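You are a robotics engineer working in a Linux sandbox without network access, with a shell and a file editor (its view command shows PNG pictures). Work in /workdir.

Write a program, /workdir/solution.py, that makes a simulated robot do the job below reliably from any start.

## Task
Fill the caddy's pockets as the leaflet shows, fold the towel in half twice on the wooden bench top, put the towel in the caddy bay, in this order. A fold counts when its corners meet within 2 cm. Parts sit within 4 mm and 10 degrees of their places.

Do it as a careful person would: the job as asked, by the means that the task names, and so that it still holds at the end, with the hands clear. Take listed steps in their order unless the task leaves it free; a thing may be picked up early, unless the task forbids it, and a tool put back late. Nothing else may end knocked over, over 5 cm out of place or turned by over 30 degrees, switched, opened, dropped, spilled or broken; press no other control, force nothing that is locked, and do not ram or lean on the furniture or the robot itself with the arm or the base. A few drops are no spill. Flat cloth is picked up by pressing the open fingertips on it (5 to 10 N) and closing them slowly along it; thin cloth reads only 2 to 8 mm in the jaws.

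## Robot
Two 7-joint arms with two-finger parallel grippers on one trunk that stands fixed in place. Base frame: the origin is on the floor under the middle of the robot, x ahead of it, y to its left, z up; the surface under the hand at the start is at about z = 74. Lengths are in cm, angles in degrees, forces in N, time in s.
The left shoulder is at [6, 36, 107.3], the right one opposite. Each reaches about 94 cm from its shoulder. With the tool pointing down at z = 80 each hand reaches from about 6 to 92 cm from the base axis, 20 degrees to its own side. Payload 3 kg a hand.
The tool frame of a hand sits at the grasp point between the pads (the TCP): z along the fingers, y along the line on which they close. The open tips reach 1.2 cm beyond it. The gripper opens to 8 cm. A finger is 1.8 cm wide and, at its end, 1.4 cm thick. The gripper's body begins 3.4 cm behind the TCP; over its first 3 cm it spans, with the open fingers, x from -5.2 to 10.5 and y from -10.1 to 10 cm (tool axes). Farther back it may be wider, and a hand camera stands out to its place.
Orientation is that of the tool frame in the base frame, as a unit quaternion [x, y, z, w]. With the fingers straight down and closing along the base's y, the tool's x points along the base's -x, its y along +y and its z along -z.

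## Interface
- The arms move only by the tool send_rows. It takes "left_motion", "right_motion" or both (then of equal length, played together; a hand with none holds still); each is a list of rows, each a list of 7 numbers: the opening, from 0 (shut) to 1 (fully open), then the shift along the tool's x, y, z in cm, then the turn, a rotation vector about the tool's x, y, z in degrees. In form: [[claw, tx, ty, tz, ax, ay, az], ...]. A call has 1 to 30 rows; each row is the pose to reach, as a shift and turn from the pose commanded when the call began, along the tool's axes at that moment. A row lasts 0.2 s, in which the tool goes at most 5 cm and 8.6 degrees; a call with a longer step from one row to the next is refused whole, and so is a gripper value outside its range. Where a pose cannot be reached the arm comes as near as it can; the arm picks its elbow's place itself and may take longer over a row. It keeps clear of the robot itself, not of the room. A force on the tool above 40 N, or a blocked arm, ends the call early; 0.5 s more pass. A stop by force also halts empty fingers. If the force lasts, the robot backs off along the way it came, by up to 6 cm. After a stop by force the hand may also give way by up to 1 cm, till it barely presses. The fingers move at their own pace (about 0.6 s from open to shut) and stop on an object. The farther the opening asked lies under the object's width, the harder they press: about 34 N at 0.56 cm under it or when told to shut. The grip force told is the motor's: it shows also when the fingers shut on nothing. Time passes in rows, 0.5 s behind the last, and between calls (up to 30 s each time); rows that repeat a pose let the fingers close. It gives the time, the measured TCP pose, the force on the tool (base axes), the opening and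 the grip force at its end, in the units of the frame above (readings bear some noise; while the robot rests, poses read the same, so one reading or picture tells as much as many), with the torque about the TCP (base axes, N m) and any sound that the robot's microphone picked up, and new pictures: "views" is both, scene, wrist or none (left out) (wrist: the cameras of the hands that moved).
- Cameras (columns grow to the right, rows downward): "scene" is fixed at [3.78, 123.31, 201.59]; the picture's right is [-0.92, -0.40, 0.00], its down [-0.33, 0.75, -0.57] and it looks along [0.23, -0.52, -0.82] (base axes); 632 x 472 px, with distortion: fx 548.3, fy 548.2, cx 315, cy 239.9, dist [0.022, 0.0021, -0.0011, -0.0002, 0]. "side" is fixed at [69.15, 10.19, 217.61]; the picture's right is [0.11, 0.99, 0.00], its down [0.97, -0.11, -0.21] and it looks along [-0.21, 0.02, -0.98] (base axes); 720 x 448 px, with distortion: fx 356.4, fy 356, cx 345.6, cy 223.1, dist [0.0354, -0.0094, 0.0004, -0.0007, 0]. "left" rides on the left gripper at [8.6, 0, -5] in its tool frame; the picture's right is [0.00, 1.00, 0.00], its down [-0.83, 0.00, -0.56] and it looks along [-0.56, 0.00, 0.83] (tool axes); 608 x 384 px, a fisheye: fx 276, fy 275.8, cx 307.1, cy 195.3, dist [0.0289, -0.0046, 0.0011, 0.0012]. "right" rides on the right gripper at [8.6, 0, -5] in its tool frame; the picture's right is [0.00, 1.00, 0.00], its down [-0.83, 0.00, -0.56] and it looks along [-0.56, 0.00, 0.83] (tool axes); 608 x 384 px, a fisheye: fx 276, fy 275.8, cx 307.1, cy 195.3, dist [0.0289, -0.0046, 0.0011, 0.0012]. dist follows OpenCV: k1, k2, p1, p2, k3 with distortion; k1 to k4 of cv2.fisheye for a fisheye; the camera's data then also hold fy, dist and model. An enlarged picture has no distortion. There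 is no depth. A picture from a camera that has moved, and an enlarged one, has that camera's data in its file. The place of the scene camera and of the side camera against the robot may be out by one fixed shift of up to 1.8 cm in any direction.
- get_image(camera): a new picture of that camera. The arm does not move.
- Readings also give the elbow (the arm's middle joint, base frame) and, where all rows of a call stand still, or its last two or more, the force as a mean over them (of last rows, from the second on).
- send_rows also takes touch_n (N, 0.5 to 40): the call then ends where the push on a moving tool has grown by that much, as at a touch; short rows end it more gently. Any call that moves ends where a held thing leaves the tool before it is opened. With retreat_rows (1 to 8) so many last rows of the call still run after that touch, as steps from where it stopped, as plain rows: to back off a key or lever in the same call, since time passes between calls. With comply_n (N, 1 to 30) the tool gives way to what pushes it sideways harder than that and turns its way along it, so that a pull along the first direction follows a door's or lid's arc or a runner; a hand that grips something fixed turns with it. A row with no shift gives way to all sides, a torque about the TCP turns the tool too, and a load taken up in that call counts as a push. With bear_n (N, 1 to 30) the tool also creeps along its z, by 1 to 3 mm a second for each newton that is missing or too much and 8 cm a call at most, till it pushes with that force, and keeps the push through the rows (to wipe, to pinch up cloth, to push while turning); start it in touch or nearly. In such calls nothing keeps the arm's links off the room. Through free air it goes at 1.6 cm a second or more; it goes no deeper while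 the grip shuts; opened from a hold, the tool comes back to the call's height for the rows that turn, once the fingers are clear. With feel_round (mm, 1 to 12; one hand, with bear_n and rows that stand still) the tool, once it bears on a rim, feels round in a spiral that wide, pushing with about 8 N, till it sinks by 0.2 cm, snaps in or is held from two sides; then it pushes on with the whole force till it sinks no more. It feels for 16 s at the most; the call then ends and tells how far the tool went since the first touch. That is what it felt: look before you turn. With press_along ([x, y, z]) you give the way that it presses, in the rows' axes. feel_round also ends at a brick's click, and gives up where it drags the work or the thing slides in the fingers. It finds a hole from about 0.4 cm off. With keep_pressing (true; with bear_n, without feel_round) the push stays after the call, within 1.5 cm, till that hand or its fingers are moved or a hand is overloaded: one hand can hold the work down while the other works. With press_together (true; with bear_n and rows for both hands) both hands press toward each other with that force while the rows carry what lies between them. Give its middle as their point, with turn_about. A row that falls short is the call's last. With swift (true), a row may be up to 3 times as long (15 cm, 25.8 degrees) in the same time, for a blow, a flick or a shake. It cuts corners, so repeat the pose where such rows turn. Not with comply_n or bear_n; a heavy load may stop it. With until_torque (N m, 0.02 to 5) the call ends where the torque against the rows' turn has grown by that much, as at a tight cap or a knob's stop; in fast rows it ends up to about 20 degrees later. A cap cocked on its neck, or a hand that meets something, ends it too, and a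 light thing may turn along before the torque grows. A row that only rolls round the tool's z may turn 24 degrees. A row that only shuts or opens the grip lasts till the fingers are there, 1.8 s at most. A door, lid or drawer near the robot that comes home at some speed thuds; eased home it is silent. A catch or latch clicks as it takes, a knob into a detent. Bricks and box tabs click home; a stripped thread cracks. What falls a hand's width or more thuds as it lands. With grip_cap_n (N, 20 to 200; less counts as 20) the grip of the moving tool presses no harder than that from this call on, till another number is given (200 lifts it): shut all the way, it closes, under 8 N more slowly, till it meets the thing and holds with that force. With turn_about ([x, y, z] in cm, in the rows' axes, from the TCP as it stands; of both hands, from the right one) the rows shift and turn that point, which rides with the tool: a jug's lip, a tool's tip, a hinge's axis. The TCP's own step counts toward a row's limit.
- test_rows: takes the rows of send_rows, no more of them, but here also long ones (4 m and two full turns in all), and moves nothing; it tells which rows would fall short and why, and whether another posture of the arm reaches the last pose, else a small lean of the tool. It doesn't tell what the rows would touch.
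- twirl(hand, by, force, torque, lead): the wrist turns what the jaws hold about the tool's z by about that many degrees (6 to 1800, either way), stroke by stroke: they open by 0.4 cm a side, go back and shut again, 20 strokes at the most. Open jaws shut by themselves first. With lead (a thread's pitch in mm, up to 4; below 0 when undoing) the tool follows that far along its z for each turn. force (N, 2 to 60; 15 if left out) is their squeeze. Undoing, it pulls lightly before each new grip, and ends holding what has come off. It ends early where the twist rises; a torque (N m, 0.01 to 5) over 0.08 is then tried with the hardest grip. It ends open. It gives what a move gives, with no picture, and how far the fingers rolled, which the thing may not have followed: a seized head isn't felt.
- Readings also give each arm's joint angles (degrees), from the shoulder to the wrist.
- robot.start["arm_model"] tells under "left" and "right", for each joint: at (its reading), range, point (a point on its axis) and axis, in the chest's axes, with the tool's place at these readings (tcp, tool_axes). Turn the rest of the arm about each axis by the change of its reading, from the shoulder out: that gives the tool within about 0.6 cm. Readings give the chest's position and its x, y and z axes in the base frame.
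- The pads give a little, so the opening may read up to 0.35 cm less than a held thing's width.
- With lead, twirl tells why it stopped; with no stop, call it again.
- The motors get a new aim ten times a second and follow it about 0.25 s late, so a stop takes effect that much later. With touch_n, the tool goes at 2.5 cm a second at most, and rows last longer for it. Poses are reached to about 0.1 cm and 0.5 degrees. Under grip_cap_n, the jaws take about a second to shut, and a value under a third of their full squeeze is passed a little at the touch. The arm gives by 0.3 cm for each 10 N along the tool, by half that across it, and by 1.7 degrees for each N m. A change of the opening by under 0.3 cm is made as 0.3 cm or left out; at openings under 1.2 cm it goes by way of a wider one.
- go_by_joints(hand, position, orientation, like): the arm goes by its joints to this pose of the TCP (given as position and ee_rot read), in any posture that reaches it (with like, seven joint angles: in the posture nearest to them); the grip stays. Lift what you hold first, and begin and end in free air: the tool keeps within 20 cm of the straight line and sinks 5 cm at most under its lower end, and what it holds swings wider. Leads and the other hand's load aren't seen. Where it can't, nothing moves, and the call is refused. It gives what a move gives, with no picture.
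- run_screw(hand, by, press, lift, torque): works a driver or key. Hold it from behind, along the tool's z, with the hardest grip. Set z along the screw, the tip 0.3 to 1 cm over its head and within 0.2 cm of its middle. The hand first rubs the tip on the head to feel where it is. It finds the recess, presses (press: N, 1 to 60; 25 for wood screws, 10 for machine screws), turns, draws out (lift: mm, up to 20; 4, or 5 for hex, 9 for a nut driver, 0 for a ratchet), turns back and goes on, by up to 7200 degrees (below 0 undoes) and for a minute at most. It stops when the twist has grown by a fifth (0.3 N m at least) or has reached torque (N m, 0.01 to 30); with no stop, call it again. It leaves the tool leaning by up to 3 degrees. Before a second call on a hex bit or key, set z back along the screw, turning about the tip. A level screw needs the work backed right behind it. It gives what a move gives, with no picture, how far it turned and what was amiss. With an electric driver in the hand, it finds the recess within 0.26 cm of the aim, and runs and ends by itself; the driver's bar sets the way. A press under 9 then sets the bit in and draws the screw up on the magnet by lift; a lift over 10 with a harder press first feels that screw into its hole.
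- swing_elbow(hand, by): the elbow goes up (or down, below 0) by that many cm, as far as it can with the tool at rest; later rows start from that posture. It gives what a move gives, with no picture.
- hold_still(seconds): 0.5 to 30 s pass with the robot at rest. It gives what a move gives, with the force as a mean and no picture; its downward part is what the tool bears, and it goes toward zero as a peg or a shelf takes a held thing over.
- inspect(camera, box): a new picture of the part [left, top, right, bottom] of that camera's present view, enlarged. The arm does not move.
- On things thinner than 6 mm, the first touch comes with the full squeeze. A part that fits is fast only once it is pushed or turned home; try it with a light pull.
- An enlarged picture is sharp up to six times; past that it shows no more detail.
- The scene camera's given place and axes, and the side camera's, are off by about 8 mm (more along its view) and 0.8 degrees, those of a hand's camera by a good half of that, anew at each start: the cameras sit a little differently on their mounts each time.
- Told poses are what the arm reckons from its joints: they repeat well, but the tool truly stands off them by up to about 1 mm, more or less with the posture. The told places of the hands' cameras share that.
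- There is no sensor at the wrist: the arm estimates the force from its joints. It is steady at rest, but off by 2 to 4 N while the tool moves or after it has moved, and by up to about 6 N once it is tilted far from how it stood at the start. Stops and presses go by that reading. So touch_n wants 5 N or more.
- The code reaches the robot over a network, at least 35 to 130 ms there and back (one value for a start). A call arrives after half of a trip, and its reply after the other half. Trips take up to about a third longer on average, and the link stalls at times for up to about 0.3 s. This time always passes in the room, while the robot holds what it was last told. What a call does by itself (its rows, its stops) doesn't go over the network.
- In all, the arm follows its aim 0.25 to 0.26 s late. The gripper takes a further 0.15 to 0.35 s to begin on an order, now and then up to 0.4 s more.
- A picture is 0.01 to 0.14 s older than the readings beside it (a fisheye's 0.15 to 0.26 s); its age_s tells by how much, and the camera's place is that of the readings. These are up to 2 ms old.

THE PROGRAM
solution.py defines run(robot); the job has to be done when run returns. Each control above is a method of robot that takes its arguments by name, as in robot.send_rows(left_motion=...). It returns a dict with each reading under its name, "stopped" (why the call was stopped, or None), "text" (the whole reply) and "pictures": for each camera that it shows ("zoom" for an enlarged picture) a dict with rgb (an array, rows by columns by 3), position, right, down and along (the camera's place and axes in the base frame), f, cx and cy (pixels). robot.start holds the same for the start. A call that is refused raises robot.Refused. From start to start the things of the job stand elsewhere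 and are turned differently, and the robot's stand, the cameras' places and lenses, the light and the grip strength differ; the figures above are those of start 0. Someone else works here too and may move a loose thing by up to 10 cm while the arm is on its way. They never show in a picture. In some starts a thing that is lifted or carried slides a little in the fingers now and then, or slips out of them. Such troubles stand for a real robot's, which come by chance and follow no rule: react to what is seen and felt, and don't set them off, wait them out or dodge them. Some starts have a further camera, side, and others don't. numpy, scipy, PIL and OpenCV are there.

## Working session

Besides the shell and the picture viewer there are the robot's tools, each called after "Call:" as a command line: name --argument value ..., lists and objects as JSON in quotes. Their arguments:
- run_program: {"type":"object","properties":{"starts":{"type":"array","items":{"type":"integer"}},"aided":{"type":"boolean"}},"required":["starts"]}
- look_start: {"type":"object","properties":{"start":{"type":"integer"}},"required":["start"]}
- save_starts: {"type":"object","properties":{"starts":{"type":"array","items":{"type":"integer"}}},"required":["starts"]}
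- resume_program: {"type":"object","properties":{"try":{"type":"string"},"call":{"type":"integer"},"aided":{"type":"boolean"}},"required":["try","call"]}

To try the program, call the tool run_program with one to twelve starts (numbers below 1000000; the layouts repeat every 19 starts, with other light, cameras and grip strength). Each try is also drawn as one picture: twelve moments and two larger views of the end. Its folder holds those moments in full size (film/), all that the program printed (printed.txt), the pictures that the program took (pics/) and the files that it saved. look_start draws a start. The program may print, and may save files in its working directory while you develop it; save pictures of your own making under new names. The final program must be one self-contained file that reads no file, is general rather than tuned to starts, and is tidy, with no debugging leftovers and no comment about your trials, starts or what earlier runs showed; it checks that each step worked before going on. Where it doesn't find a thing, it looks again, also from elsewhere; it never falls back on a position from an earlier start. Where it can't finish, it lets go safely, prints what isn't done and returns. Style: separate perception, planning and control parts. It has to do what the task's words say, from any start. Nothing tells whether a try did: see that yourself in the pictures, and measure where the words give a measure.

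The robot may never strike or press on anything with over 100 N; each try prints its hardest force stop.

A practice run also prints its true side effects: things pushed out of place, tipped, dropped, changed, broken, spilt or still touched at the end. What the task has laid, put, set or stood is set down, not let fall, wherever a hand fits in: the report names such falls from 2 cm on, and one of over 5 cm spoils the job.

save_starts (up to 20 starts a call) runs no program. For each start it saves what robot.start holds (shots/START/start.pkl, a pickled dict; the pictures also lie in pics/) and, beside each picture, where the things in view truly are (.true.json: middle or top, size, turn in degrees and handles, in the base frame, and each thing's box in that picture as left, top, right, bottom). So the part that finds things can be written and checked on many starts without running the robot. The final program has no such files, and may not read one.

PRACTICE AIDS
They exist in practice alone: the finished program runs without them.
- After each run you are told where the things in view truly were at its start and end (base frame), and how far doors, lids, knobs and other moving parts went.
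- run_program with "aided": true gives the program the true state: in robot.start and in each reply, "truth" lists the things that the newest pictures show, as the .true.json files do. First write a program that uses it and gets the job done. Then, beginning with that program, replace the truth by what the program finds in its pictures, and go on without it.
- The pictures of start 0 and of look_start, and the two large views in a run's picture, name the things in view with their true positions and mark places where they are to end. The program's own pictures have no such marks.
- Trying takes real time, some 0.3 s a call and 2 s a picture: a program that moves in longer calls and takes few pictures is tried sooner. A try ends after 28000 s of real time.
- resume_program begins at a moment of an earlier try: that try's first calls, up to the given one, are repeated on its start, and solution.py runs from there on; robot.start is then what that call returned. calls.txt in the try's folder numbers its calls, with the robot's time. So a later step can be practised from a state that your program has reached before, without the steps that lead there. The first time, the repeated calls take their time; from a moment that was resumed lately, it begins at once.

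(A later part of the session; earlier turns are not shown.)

View /workdir/v/m.png

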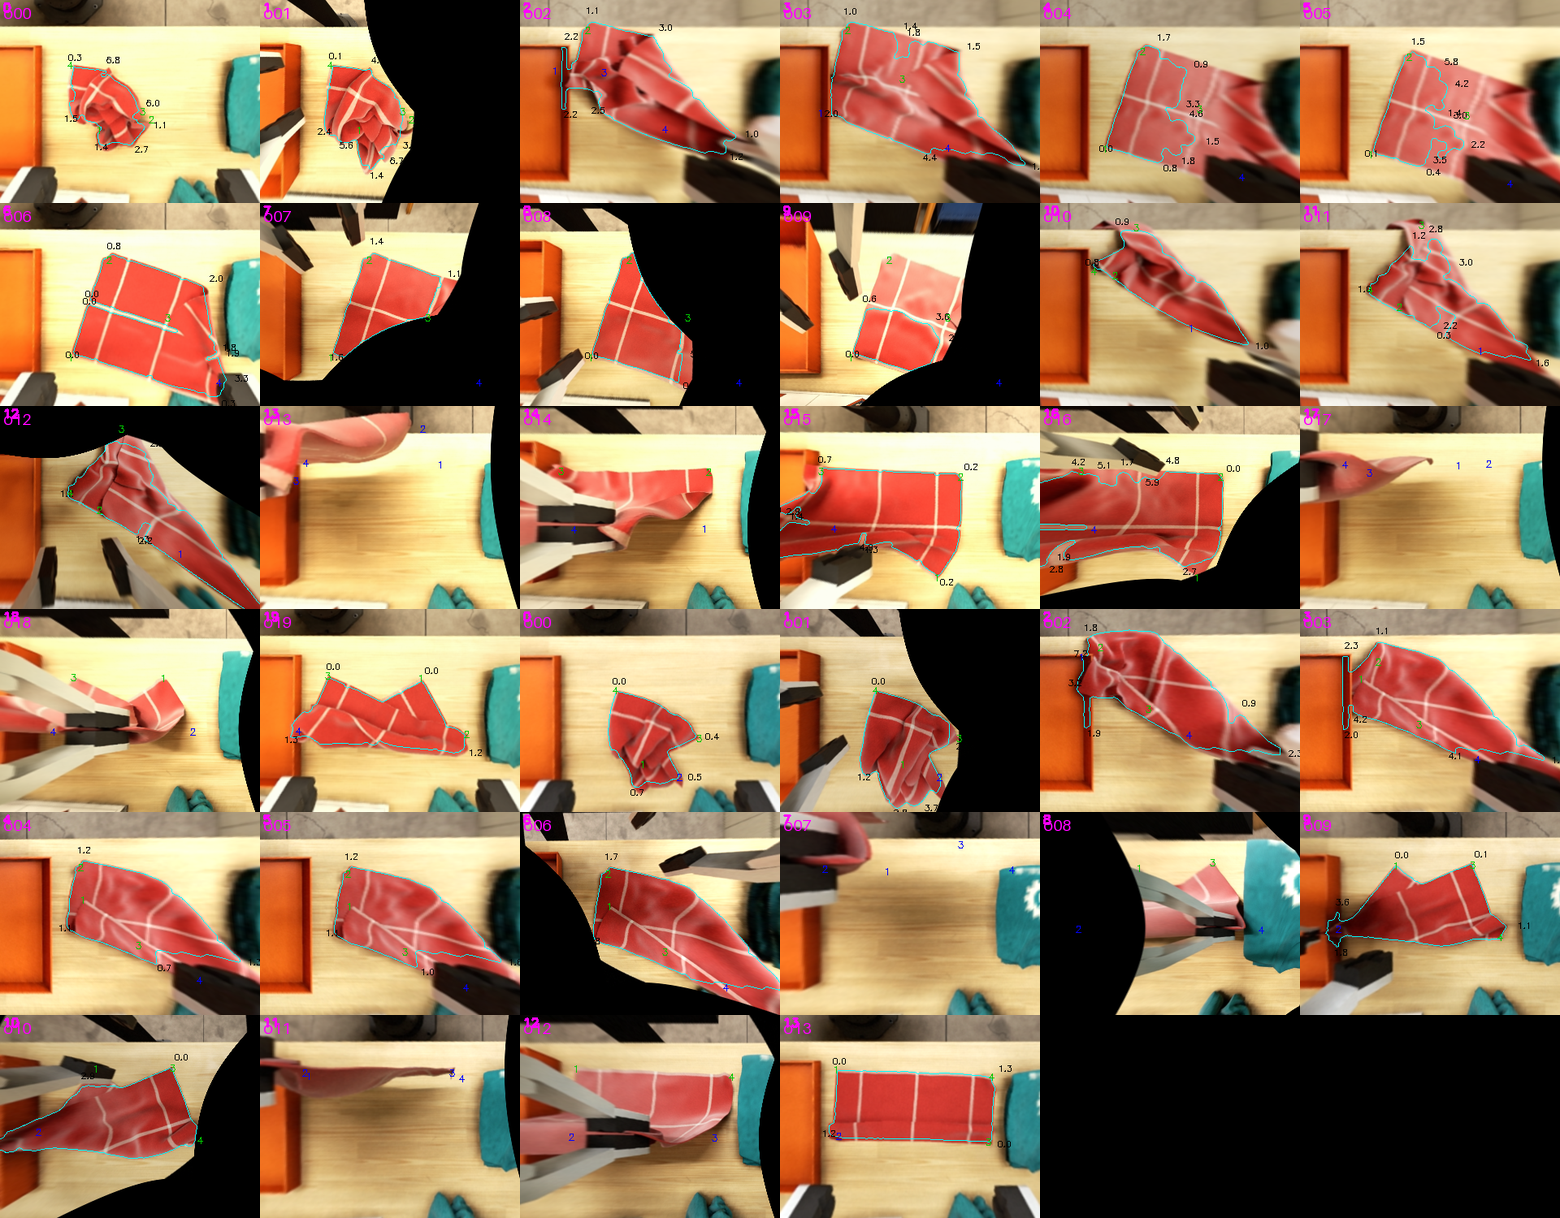

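```bash
cd /workdir; wc -l src/*.py; cat src/d_towel.py src/e_towel.py src/h_towel.py
```

```text
  112 src/a_head.py
  155 src/b_models.py
  285 src/c_view.py
  390 src/d_find.py
   98 src/d_towel.py
  316 src/e_plan.py
   59 src/e_towel.py
  116 src/f_control.py
  254 src/g_parts.py
  188 src/h_towel.py
    5 src/z_run.py
 1978 total


# ======================================================================================
# Perception: the towel
# ======================================================================================

CELL_CM = 0.2
BENCH_GRID = np.stack(np.meshgrid(np.arange(24, 84, CELL_CM), np.arange(-20, 100, CELL_CM), [TABLE + 0.15],
                                  indexing='ij'), -1)[:, :, 0]


def round_brush(radius):
    return cv2.getStructuringElement(cv2.MORPH_ELLIPSE, (2 * int(radius / CELL_CM) + 1,) * 2)


def towel_mask(view, height=0.0):
    """The cells of BENCH_GRID in which a view shows the towel: red cloth, and the pale stripes that adjoin it."""
    uv = view.project(BENCH_GRID + height * Z)
    r, g, b = np.moveaxis(sample(view.rgb, uv) + 6, -1, 0)
    redness, clear = np.log(r * b / (g * g)), sample(view.clear, uv) > 0.5
    red = np.uint8(clear & (redness > 0.55) & (r > 1.7 * g) & (r > 1.5 * b) & (g - b < 0.1 * r))
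    red = cv2.morphologyEx(red, cv2.MORPH_OPEN, round_brush(0.2))
    pale = clear & (redness > 0.0) & (r > 1.12 * g) & (g - b < 0.12 * r) & (cv2.dilate(red, round_brush(1.0)) > 0)
    cloth = cv2.morphologyEx(red | pale, cv2.MORPH_CLOSE, round_brush(0.4))
    return ndimage.binary_fill_holes(largest_patch(cv2.morphologyEx(cloth, cv2.MORPH_OPEN, round_brush(0.2)) > 0))


@dataclass(eq=False)
class Corner:
    """A convex corner of the towel's outline."""
    tip: np.ndarray
    sides: np.ndarray       # the directions in which the outline leaves the tip: clockwise, anticlockwise
    straight: np.ndarray    # how far the outline runs straight along each of them

    @property
    def angle(self):
        return angle_between(*self.sides)

    @property
    def outward(self):
        return -unit(self.sides.sum(0))

    @property
    def doubt(self):
        """Near 0 for what looks like a true corner of the cloth, lying flat."""
        return max(self.angle - 92, (88 - self.angle) / 3, 0) / 15 + np.maximum(7 - self.straight, 0).sum() / 6

    def __repr__(self): return f'({self.tip[0]:.1f},{self.tip[1]:.1f} a{self.angle:.0f} s{self.straight[0]:.0f}/{self.straight[1]:.0f})'  # DEV


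class Outline:
    """The towel's outline on the bench: points at even spacing, anticlockwise."""

    def __init__(self, mask):
        self.mask, self.area = mask, mask.sum() * CELL_CM ** 2
        self.points, self.corners = np.zeros((0, 3)), []
        if self.area < 10:
            return
        ring = max(cv2.findContours(np.uint8(mask), cv2.RETR_EXTERNAL, cv2.CHAIN_APPROX_NONE)[0], key=len)[:, 0]
        ring = ndimage.gaussian_filter1d(BENCH_GRID[ring[:, 1], ring[:, 0]], 1.0, axis=0, mode='wrap')
        ring = ring if np.cross(ring, np.roll(ring, -1, 0))[:, 2].sum() > 0 else ring[::-1]
        along = np.r_[0, np.cumsum(np.linalg.norm(np.roll(ring, -1, 0) - ring, axis=1))]
        self.points = np.stack([np.interp(np.arange(0, along[-1], CELL_CM), along[:-1], axis, period=along[-1])
                                for axis in ring.T], -1)
        span = int(3.0 / CELL_CM)
        back, ahead = (unit(np.roll(self.points, shift, 0) - self.points) for shift in (span, -span))
        bend = np.degrees(np.arctan2(np.cross(ahead, back)[:, 2], -(ahead * back).sum(1)))
        peaks = (bend > 40) & (bend == ndimage.maximum_filter1d(bend, 2 * span, mode='wrap'))
        self.corners = [self._corner(index) for index in np.flatnonzero(peaks)]

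    def _corner(self, index):
        ring = np.roll(self.points, -index, 0)
        runs = [ring[:len(ring) // 2:-1], ring[:len(ring) // 2]]
        lines = [fit_line(run[int(0.8 / CELL_CM):int(5.0 / CELL_CM)]) for run in runs]
        (start, way), (other_start, other_way) = lines
        tip = start + way * np.cross(other_start - start, other_way)[2] / (np.cross(way, other_way)[2] + 1e-9)
        tip = tip if np.linalg.norm(tip - ring[0]) < 0.9 else ring[0]
        return Corner(tip, np.array([way, other_way]), np.array([straight_length(run) for run in runs]))

    def nearest(self, point, within):
        """The corner nearest to a point, or None."""
        near = [corner for corner in self.corners if np.linalg.norm((corner.tip - point)[:2]) < within]
        return min(near, key=lambda corner: np.linalg.norm(corner.tip - point), default=None)


def fit_line(points):
    """A point on the line that fits some points best, and its direction from the first toward the last."""
    way = np.linalg.svd(points - points.mean(0), full_matrices=False)[2][0]
    return points.mean(0), way * np.sign(way @ (points[-1] - points[0]))


def straight_length(run):
    """How far a run of points keeps close to its chord."""
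    for end in range(10, len(run), 3):
        chord = run[end] - run[3]
        if abs(np.cross(run[3:end] - run[3], unit(chord))[:, 2]).max() > 0.35 + 0.02 * np.linalg.norm(chord):
            return np.linalg.norm(run[end - 3] - run[0])
    return np.linalg.norm(run[-1] - run[0])


# ======================================================================================
# Planning: pinches and paths for the towel
# ======================================================================================

TOWEL_LONG, TOWEL_SHORT = 40.0, 27.0
HOLD_YAW = {'left': -90.0, 'right': 90.0}       # jaws closing along x, cameras on the outer sides
PINCH_LEVEL = TABLE + TIP + 0.25                # TCP height at which the tips touch a sheet of cloth


def cloth_pose(hand, point, yaw=None, pitch=0.0):
    """A downward tool at a point, leaning outward as far as the arm needs to get there."""
    yaw, offset = HOLD_YAW[hand] if yaw is None else yaw, vec(*point) - SHOULDERS[hand]
    lack = np.hypot(*offset[:2]) - 77.0 + ((point[2] - 88.0) / 11) ** 2
    gain = 0.3 * max(np.cos(np.radians(yaw - heading(offset))), 0.3)
    return Pose(point, tool_turn(yaw, pitch - np.clip(lack / gain, 0, 40)))


@dataclass(eq=False)
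class Pinch:
    """One finger pins the cloth, the other sweeps its edge in from outside and presses it against the first."""
    hand: str
    edge: np.ndarray        # where the sweep meets the edge
    way: np.ndarray         # from the pinning finger toward the sweeping one
    yaw: float
    depth: float = 3.3
    margin: float = 1.0

    @property
    def opening(self):
        return self.depth + self.margin

    def pose(self, closed=0.0, lift=0.0):
        """The tool's pose when the jaws have closed by this share."""
        point = self.edge + self.way * ((1 - closed) * self.opening / 2 - self.depth)
        level = cloth_pose(self.hand, (*self.edge[:2], PINCH_LEVEL), self.yaw)
        return Pose((*point[:2], PINCH_LEVEL + lift), level.R)


def pinch_at(hand, corner, yaw):
    """The pinch of a corner by jaws that are turned to a yaw."""
    way = turn(Z, yaw) @ Y
    way = way * np.sign(way @ corner.outward)
    inside = corner.tip - 1.7 * corner.outward
    return Pinch(hand, inside + way * (way @ (corner.tip - inside)), way, yaw)


def plan_pinch(hand, corner, relief):
    """The best pinch of a corner that keeps clear of all else, or None."""
    middle, best = middle_yaw(hand, corner.tip), []
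    for yaw in middle + np.arange(-135, 136, 10):
        pinch = pinch_at(hand, corner, yaw)
        slant, lean = angle_between(pinch.way, corner.outward), angle_between(pinch.pose().R[:, 2], -Z)
        if slant < 50 and lean < 22:
            points = pinch.pose(lift=0.6)(hand_points(pinch.opening))
            if relief.clearance(points) > 0.4 and points[:, 2].argmin() >= 0 and pinch.edge[0] > BENCH_EDGE + 1.5:
                best.append((slant / 45 + lean / 10 + abs(yaw - HOLD_YAW[hand]) / 120, pinch))
    return min(best, key=lambda entry: entry[0], default=(0, None))[1]


# ======================================================================================
# The job, second step: the towel is spread out, folded and laid in the bay
# ======================================================================================

class Cloth:
    """The hands' ways of handling cloth."""

    def __init__(self, arms):
        self.arms = arms

    def see(self, hand):
        view = self.arms.look(hand)
        outline = Outline(towel_mask(view))
        SHOW(self.arms, view, outline)  # DEV
        return outline

    def holds(self, hand):
        return 0.1 < self.arms.width(hand) < 2.0

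    def hover(self, *pinches):
        """Bring open jaws over their places, by way of a safe height."""
        paths = {}
        for pinch in pinches:
            here, there = self.arms.pose(pinch.hand), pinch.pose(lift=9)
            level = max(here.p[2], TABLE + 16)
            paths[pinch.hand] = [Step(here.shifted(Z * (level - here.p[2]))),
                                 Step(there.shifted(Z * (TABLE + 16 - there.p[2])), pinch.opening), Step(there)]
        return self.arms.follow(paths)

    def sweep(self, *pinches):
        """Press the finger tips down and close them along the cloth. Tells whether each hand has got it."""
        arms = self.arms
        if (arms.follow({p.hand: [Step(p.pose(lift=6), p.opening), Step(p.pose(lift=1.2))] for p in pinches}, speed=2.5)
                and arms.follow({p.hand: [Step(p.pose())] for p in pinches}, speed=0.6)):
            arms.follow({p.hand: [Step(rows=3), Step(p.pose(closed=1), 0.0, rows=7), Step()] for p in pinches}, bear_n=7)
        if arms.reply['stopped']:
            arms.follow({p.hand: [Step(opening=0.0), Step(rows=2)] for p in pinches})
        LOG('sweep', *[f'{p.hand} {p.edge[:2]} yaw {p.yaw:.0f} -> {arms.pose(p.hand).p} w{arms.width(p.hand)}' for p in pinches])  # DEV
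        return all(self.holds(p.hand) for p in pinches)

    def release(self, ways, opening=4.5):
        """Open the jaws, each hand moving one finger only, in the given way; then lift them off."""
        self.arms.follow({hand: [Step(self.arms.pose(hand).shifted(way * opening / 2), opening, rows=4), Step()]
                          for hand, way in ways.items()})
        self.arms.follow({hand: [Step(self.arms.pose(hand).shifted(8 * Z))] for hand in ways}, speed=2.5)


class Folding:
    """Spreads the towel out on the bench, folds it twice and lays it in the caddy's bay."""

    def __init__(self, arms, scene):
        self.arms, self.scene, self.cloth = arms, scene, Cloth(arms)
        self.relief = self.wall = None

    # ---- looking

    def prepare(self):
        """Calibrate the left camera on the caddy, and map what stands around the towel."""
        arms, scene, views = self.arms, self.scene, []
        arms.go('right', arms.pose('right').shifted(Z * max(96 - arms.pose('right').p[2], 0)), PARKING['right'])
        for spot, yaw, slant, distance in (((0, 38, 0), 0, 20, 42), ((0, 6, 0), 20, 20, 38), ((0, 2, 2), -70, 35, 32),
                                           ((2, 2, 2), -170, 12, 32), ((0, 45, 0), -110, 20, 40)):
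            arms.go('left', viewpoint('left', scene.caddy(spot), yaw, slant, distance), opening=OPEN)
            views.append(arms.look('left'))
            if len(views) == 1:
                balance_colours(views[0])
        scene.move_caddy(calibrate(views[:4], scene.caddy, scene.parts, inertia=60))
        scene.leaflet = find_leaflet(views, scene.caddy) or scene.leaflet
        map_benches(views, scene)
        towel = ndimage.binary_dilation(towel_mask(views[0]) | towel_mask(views[-1]), iterations=12)
        scene.clutter &= sample(np.float32(towel), (GROUND - BENCH_GRID[0, 0])[..., 1::-1] / CELL_CM) < 0.5
        self.relief = Relief(scene, clutter_height=3.5)
        self.wall = scene.caddy(np.array([(-15.3, 14.2, 0), (15.3, 14.2, 0)]))[:, 1].max()
        LOG('prepared', scene.caddy, arms.mounts['left'].error, 'leaflet', scene.leaflet, 'wall', self.wall)  # DEV

    def survey(self):
        """The towel's outline on the bench, from two sides, so that raised parts count where they stand."""
        masks = []
        for yaw in (-90, 0):
            self.arms.go('left', self.arms.pose('left').shifted(Z * max(92 - self.arms.pose('left').p[2], 0)),
                         viewpoint('left', vec(48, self.wall + 24, TABLE), yaw, 18, 44), opening=OPEN)
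            view = self.arms.look('left')
            masks.append(towel_mask(view) | (sample(view.clear, view.project(BENCH_GRID)) < 0.5))
        outline = Outline(largest_patch(masks[0] & masks[1] & ndimage.binary_dilation(towel_mask(view), iterations=50)))
        SHOW(self.arms, view, outline)  # DEV
        return outline

    # ---- spreading out

    def take(self, hand, corners):
        """Pinch the first of some corners that the hand can get at."""
        for corner in corners:
            pinch = plan_pinch(hand, corner, self.relief)
            if pinch and self.cloth.hover(pinch):
                corner = self.cloth.see(hand).nearest(corner.tip, 3.0)
                pinch = corner and plan_pinch(hand, corner, self.relief)
                if pinch:
                    return self.cloth.sweep(pinch)
        return False

    def hand_over(self):
        """Trail the towel from the left hand, so that the right one can take the corner that hangs lowest."""
        arms = self.arms
        spot, way = vec(37.5, self.wall + 6, TABLE), turn(Z, 50) @ X

        def along(distance, height):
            return cloth_pose('left', spot + distance * way + height * Z, -50)

        arms.go('left', arms.pose('left').shifted(12 * Z), along(5, 44), along(-6, 46), speed=3.5)
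        distance = 27
        arms.follow({'left': [Step(along(-6, 46), rows=3), Step(along(2, 30)), Step(along(distance, 8))],
                     'right': [Step(rows=3), Step(), Step(cloth_pose('right', (38, self.wall - 12, 100), 90, -10), OPEN)]},
                    speed=2.5)
        for _ in range(4):
            outline = self.cloth.see('right')
            if not (self.cloth.holds('left') and outline.corners):
                return False
            tip = min(outline.corners, key=lambda corner: corner.tip @ way)
            lack = max(spot[0] - tip.tip[0], spot[1] - tip.tip[1])
            if lack < 1.5:
                return self.take('right', [tip])
            distance += lack / 0.75
            arms.go('left', along(distance, 8), speed=2)
        return False

    def both(self, x, z, y, span):
        """Steps that bring the hands side by side, the right one to y."""
        return {'right': Step(cloth_pose('right', (x, y, z))), 'left': Step(cloth_pose('left', (x, y + span, z)))}

    def lead(self, *steps, **options):
        return self.arms.follow({hand: [step[hand] for step in steps] for hand in HANDS}, **options)

    def stretch(self):
        """Lift the towel between both hands and draw it taut. Returns the distance between them."""
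        arms, y = self.arms, self.wall + 2
        span = max(np.linalg.norm(arms.pose('left').p - arms.pose('right').p) - 4, 24)
        self.lead({hand: Step(arms.pose(hand).shifted(Z * max(88 - arms.pose(hand).p[2], 0))) for hand in HANDS},
                  self.both(38, 108, y, span), speed=3.5)
        arms.go('left', cloth_pose('left', (38, y + 50, 108)), touch_n=5)
        span = arms.pose('left').p[1] - y
        LOG('stretched', round(span, 1), arms.force('left'), arms.force('right'), arms.width('left'), arms.width('right'))  # DEV
        SHOW(arms)  # DEV
        return span

    def lay(self, span):
        """Lay the hanging towel down so that its lowest edge comes to lie along the bench's near edge."""
        hang, span = min(TOWEL_LONG * TOWEL_SHORT / (span + 3), TOWEL_LONG), span - 1
        y = self.wall + min(3.8, 22.5 - span / 2)
        reach = min(hang - 4, 20)
        self.lead(self.both(30, TABLE + hang + 3, y, span), speed=3.5)
        self.lead(self.both(31, TABLE + hang - 4, y, span), self.both(34 + reach, TABLE + 1.6 * (hang - reach), y, span),
                  speed=2)

    def spread(self):
        """Bring the towel to lie with a long edge flat along the bench's near edge."""
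        arms, cloth = self.arms, self.cloth
        outline = self.survey()
        if not (self.take('left', sorted(outline.corners, key=lambda corner: corner.doubt)) and self.hand_over()):
            return False
        for _ in range(4):
            span = self.stretch()
            if not all(cloth.holds(hand) for hand in HANDS):
                return False
            self.lay(span)
            SHOW(arms)  # DEV
            if abs(span - (TOWEL_LONG - 3)) < 2.5:
                cloth.release({hand: 0 * X for hand in HANDS})
                return True
            cloth.release({'left': 0 * X})
            arms.go('left', viewpoint('left', vec(42, self.wall + 28, TABLE), -90, 18, 38), opening=OPEN)
            outline, held = cloth.see('left'), arms.pose('right').p

            def rating(corner):
                distance = np.linalg.norm(corner.tip - held) + 3
                return corner.doubt + min(abs(distance - TOWEL_LONG) / 3, 2 + abs(distance - 48) / 5)

            corners = [corner for corner in outline.corners if np.linalg.norm((corner.tip - held)[:2]) > 26]
            LOG('choice', [(corner, round(float(rating(corner)), 1), round(float(np.linalg.norm(corner.tip - held)), 1)) for corner in corners])  # DEV
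            if not self.take('left', sorted(corners, key=rating)):
                return False
        return False

    def let_go(self):
        """Lay down whatever the hands hold, and take the right one out of the way."""
        self.cloth.release({hand: 0 * X for hand in HANDS})
        self.arms.go('right', cloth_pose('right', (38, self.wall - 25, 100)))
```

```bash
cd /workdir; cat src/a_head.py src/f_control.py; cat r_t1.py r_t2.py
```

```text
"""Kit a pit caddy: fill its pockets as the leaflet shows, fold the towel twice, lay it in the bay.

Lengths are in cm, angles in degrees, forces in N; poses are in the robot's base frame.
"""
import copy
import functools
import itertools
from dataclasses import dataclass, field, replace

import cv2
import numpy as np
from scipy import ndimage
from scipy.spatial import ConvexHull
from scipy.spatial.transform import Rotation
import pickle, time, os  # DEV
np.set_printoptions(precision=2, suppress=True, linewidth=200)  # DEV
cv2.setNumThreads(1)  # DEV
T0 = time.time()  # DEV
def LOG(*a):  # DEV
    with open('log.txt', 'a') as f: print(f'[{time.time() - T0:.0f}]', *a, file=f)  # DEV


# ======================================================================================
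# Geometry
# ======================================================================================

X, Y, Z = np.eye(3)


def vec(*values):
    return np.array(values, float)


def unit(v):
    v = np.asarray(v, float)
    return v / (np.linalg.norm(v, axis=-1, keepdims=True) + 1e-12)


def turn(axis, degrees):
    """Rotation matrix about an axis."""
    return Rotation.from_rotvec(unit(axis) * np.radians(degrees)).as_matrix()


def rotvec(matrix):
    """Rotation vector of a matrix, in degrees."""
    return Rotation.from_matrix(matrix).as_rotvec(degrees=True)


def heading(v):
    return float(np.degrees(np.arctan2(v[1], v[0])))


def angle_between(a, b):
    return float(np.degrees(np.arccos(np.clip(unit(a) @ unit(b), -1, 1))))


def wrap(degrees, period=360.0):
    return (degrees + period / 2) % period - period / 2


class Pose:
    """A rigid transform: rotation matrix R and position p."""

    def __init__(self, p=(0, 0, 0), R=np.eye(3)):
        self.p, self.R = np.array(p, float), np.array(R, float)

    def __matmul__(self, other):
        return Pose(self.p + self.R @ other.p, self.R @ other.R)

    def __call__(self, points):
        return np.asarray(points, float) @ self.R.T + self.p

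    def __repr__(self): return f'<{self.p} yaw {heading(self.R[:, 0]):.1f} z {self.R[:, 2]}>'  # DEV
    def inv(self):
        return Pose(-self.R.T @ self.p, self.R.T)

    def shifted(self, shift):
        return Pose(self.p + shift, self.R)

    def nudged(self, step):
        """Moved by a shift and a rotation vector (radians), both along its own axes."""
        return self @ Pose(step[:3], Rotation.from_rotvec(step[3:]).as_matrix())

    def towards(self, other, share):
        spin = Rotation.from_rotvec(share * rotvec(self.R.T @ other.R), degrees=True)
        return Pose(self.p + share * (other.p - self.p), self.R @ spin.as_matrix())

    def gap(self, other):
        """Distance and angle to another pose."""
        return np.linalg.norm(self.p - other.p), np.linalg.norm(rotvec(self.R.T @ other.R))
VERBOSE = False  # DEV
def TRUE(arms, part):  # DEV
    names = {'servo': 'spare servo', 'motor': 'spare motor', 'cell': 'purple cell'}  # DEV
    c = part.pose((part.kind.corners.min(0) + part.kind.corners.max(0)) / 2)  # DEV
    T = [t for t in getattr(arms, 'truth', None) or [] if t['name'] == names.get(part.kind.name, part.kind.name)]  # DEV
    t = min(T, key=lambda t: np.linalg.norm(c - t['centre']), default=None)  # DEV
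    return f"| err {c - t['centre']} T{part.tilt:.1f}/{t['tilt']} y{wrap(heading(part.pose.R[:, 0]) - t['yaw']):.1f}" if t else ''  # DEV
SHOWN = []  # DEV
def TOWEL(arms):  # DEV
    t = [t for t in getattr(arms, 'truth', None) or [] if t['name'] == 'towel']  # DEV
    return np.array(t[0]['own_corners']) if t else None  # DEV
def SHOW(arms, view=None, o=None):  # DEV
    if view is None: view = arms.look('left')  # DEV
    C = TOWEL(arms); k = 1.0  # DEV
    im = np.clip(sample(view.rgb, view.project(BENCH_GRID)), 0, 255).astype(np.uint8)  # DEV
    px = lambda p: (int(round((p[1] + 20) / CELL_CM)), int(round((p[0] - 24) / CELL_CM)))  # DEV
    for p in o.points if o else []: im[min(px(p)[1], 299), min(px(p)[0], 599)] = (0, 255, 255)  # DEV
    for c in o.corners if o else []: cv2.putText(im, f'{c.doubt:.1f}', px(c.tip + 2 * c.outward), 0, .35, (0, 0, 0), 1)  # DEV
    for i, c in enumerate(C if C is not None else []): cv2.putText(im, str(i + 1), px(c + (1, -.8, 0)), 0, .4, (0, 200, 0) if c[2] < 76 else (0, 0, 255), 1)  # DEV
    y0 = int((getattr(arms, 'wall', 23) + 10) / CELL_CM); im = im[:250, y0:y0 + 320].copy(); n = len(SHOWN); SHOWN.append(n)  # DEV
    cv2.putText(im, str(n), (3, 14), 0, .5, (255, 0, 255), 2); cv2.imwrite(f'o{n:02d}.png', im[..., ::-1])  # DEV
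    LOG(f'#{n}', arms.reply['time_s'], None if C is None else C.tolist(), f'area {o.area:.0f} {o.corners}' if o else '')  # DEV


# ======================================================================================
# Control: the arms and their cameras
# ======================================================================================

HANDS = ('left', 'right')


class Stuck(Exception):
    """A step of the job cannot be done."""


@dataclass
class Step:
    """A corner of a hand's path. What is left out stays as it is."""
    pose: Pose = None
    opening: float = None
    rows: int = 1           # at least so many rows are taken to get there


class Arms:
    """The robot's controls, in terms of poses in the base frame."""

    def __init__(self, robot):
        self.robot, self.reply = robot, robot.start
        self.openings = {hand: min(self.width(hand), OPEN) for hand in HANDS}
        self.mounts = {hand: Mount() for hand in HANDS}
        self.reach = {}

    def pose(self, hand):
        return Pose(self.reply[f'{hand}_position'], Rotation.from_quat(self.reply[f'{hand}_ee_rot']).as_matrix())

    def width(self, hand):
        return self.reply[f'{hand}_width']

    def force(self, hand):
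        return vec(*self.reply.get(f'{hand}_mean force', self.reply[f'{hand}_wrist_force']))

    def _rows(self, hand, poses, openings):
        start, spin, rows = self.pose(hand).inv(), np.zeros(3), []
        for pose, opening in zip(poses, openings):
            short_way = rotvec(start.R @ pose.R)
            spin = min((short_way, short_way - 360 * unit(short_way)), key=lambda way: np.linalg.norm(way - spin))
            rows.append([float(value) for value in (np.clip(opening / OPEN, 0, 1), *(start @ pose).p, *spin)])
        return rows

    def follow(self, paths, speed=4.5, spin=7.5, **options):
        """Lead one or both hands through their steps together. Tells whether they got to the end.

        speed (cm) and spin (degrees) limit each row; the options are those of send_rows.
        """
        poses, openings = {h: [self.pose(h)] for h in paths}, {h: [self.openings[h]] for h in paths}
        for steps in zip(*paths.values()):
            ends = {h: step.pose or poses[h][-1] for h, step in zip(paths, steps)}
            count = int(np.ceil(max([step.rows for step in steps]
                                    + [np.linalg.norm(ends[h].p - poses[h][-1].p) / speed for h in paths]
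                                    + [turn_between(h, poses[h][-1], ends[h]) / spin for h in paths])))
            for hand, step in zip(paths, steps):
                poses[hand] += steps_between(hand, poses[hand][-1], ends[hand], count)
                last = openings[hand][-1]
                openings[hand] += list(np.linspace(last, last if step.opening is None else step.opening, count + 1)[1:])
        total = len(next(iter(poses.values()))) - 1
        for rows in np.array_split(np.arange(1, total + 1), (total + 29) // 30):
            part = slice(rows[0], rows[-1] + 1)
            motions = {f'{h}_motion': self._rows(h, poses[h][part], openings[h][part]) for h in paths}
            try:
                self.reply = self.robot.send_rows(**motions, **options)
            except self.robot.Refused:
                LOG('REFUSED', __import__('sys').exc_info()[1])  # DEV
                return False
            self.openings.update({h: openings[h][rows[-1]] for h in paths})
            gaps = [self.pose(h).gap(poses[h][rows[-1]]) for h in paths]
            if VERBOSE or self.reply['stopped']: LOG('  ', self.reply['time_s'], (self.reply['stopped'] or '')[:60], *[f'{h[0]} {self.pose(h).p} F{self.force(h)} w{self.width(h)}' for h in paths], np.round(gaps, 2).tolist())  # DEV
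            if self.reply['stopped'] or any(gap[0] > (3.0 if 'bear_n' in options else 0.8) or gap[1] > 4 for gap in gaps):
                if not self.reply['stopped']: LOG('   SHORT', np.round(gaps, 2).tolist(), [poses[h][rows[-1]] for h in paths], self.reply['text'][:200].replace('\n', ' | '))  # DEV
                return False
        return True

    def go(self, hand, *poses, opening=None, **options):
        return self.follow({hand: [Step(pose, opening) for pose in poses]}, **options)

    def set_jaws(self, hand, opening):
        """Open or shut the jaws where the hand is, and return the width that they come to."""
        self.follow({hand: [Step(opening=opening)]})
        return self.width(hand)

    def can_reach(self, hand, pose):
        """Does the arm get to a pose by way of a point above it?"""
        key = (hand, *(pose.p / 3).round(), *(pose.R.ravel() * 6).round())
        if key not in self.reach:
            start = self.pose(hand)
            above = Pose((*pose.p[:2], max(pose.p[2], TABLE + 14)), pose.R)
            poses = steps_between(hand, start, above, 2 + int(turn_between(hand, start, above) / 45)) + [pose]
            try:
                answer = self.robot.test_rows(**{f'{hand}_motion': self._rows(hand, poses, [OPEN] * len(poses))})
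                self.reach[key] = 'every row is in reach' in answer['text']
            except self.robot.Refused:
                self.reach[key] = False
            if not self.reach[key]: LOG('   out of reach', pose, 'from', start, len(poses), answer['text'][:330].replace('\n', ' | '))  # DEV
        return self.reach[key]

    def _view(self, hand, picture):
        return View(picture, self.mounts[hand], self.pose(hand), self.width(hand))

    def look(self, hand):
        reply = self.robot.get_image(camera=hand)
        self.truth = reply.get('truth')  # DEV
        return self._view(hand, reply['pictures'][hand])

    def look_closer(self, hand, view, points):
        """An enlarged picture of some points in the hand camera's present view."""
        uv, (rows, cols) = view.project(points), view.raw.shape[:2]
        middle, half = (uv.min(0) + uv.max(0)) / 2, max(np.ptp(uv, axis=0).max() / 2 + 15, 50)
        box = np.clip([*(middle - half), *(middle + half)], 0, [cols - 1, rows - 1] * 2)
        return self._view(hand, self.robot.inspect(camera=hand, box=[int(edge) for edge in box])['pictures']['zoom'])


def quick_scene(arms):
    k = Kitting(arms); arms.go('left', PARKING['left'])
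    first, caddy = k.sight_caddy(); middle = caddy((0, -20, 2))
    views = [first] + [k.view_from(middle + offset, *angles) for offset, *angles in (((0, 0, 0), -60, 40, 32), ((0, -2, 0), 90, 48, 32), ((11, -1, 0), 130, 15, 27))]
    scene = Scene(calibrate(views, caddy)); scene.leaflet = find_leaflet(views, scene.caddy)
    f = Folding(arms, scene); f.prepare(); arms.wall = f.wall
    pickle.dump((scene.caddy.p, scene.caddy.R, scene.leaflet and scene.leaflet.p, scene.bare, scene.clutter, f.wall, {h: (m.error, m.gain) for h, m in arms.mounts.items()}), open('state.pkl', 'wb'))
    return f
def run(robot):
    arms = Arms(robot); f = quick_scene(arms)
    for i in range(2):
        ok = f.spread(); LOG('SPREAD', ok); f.let_go()
        if ok: break
    f.survey()
```

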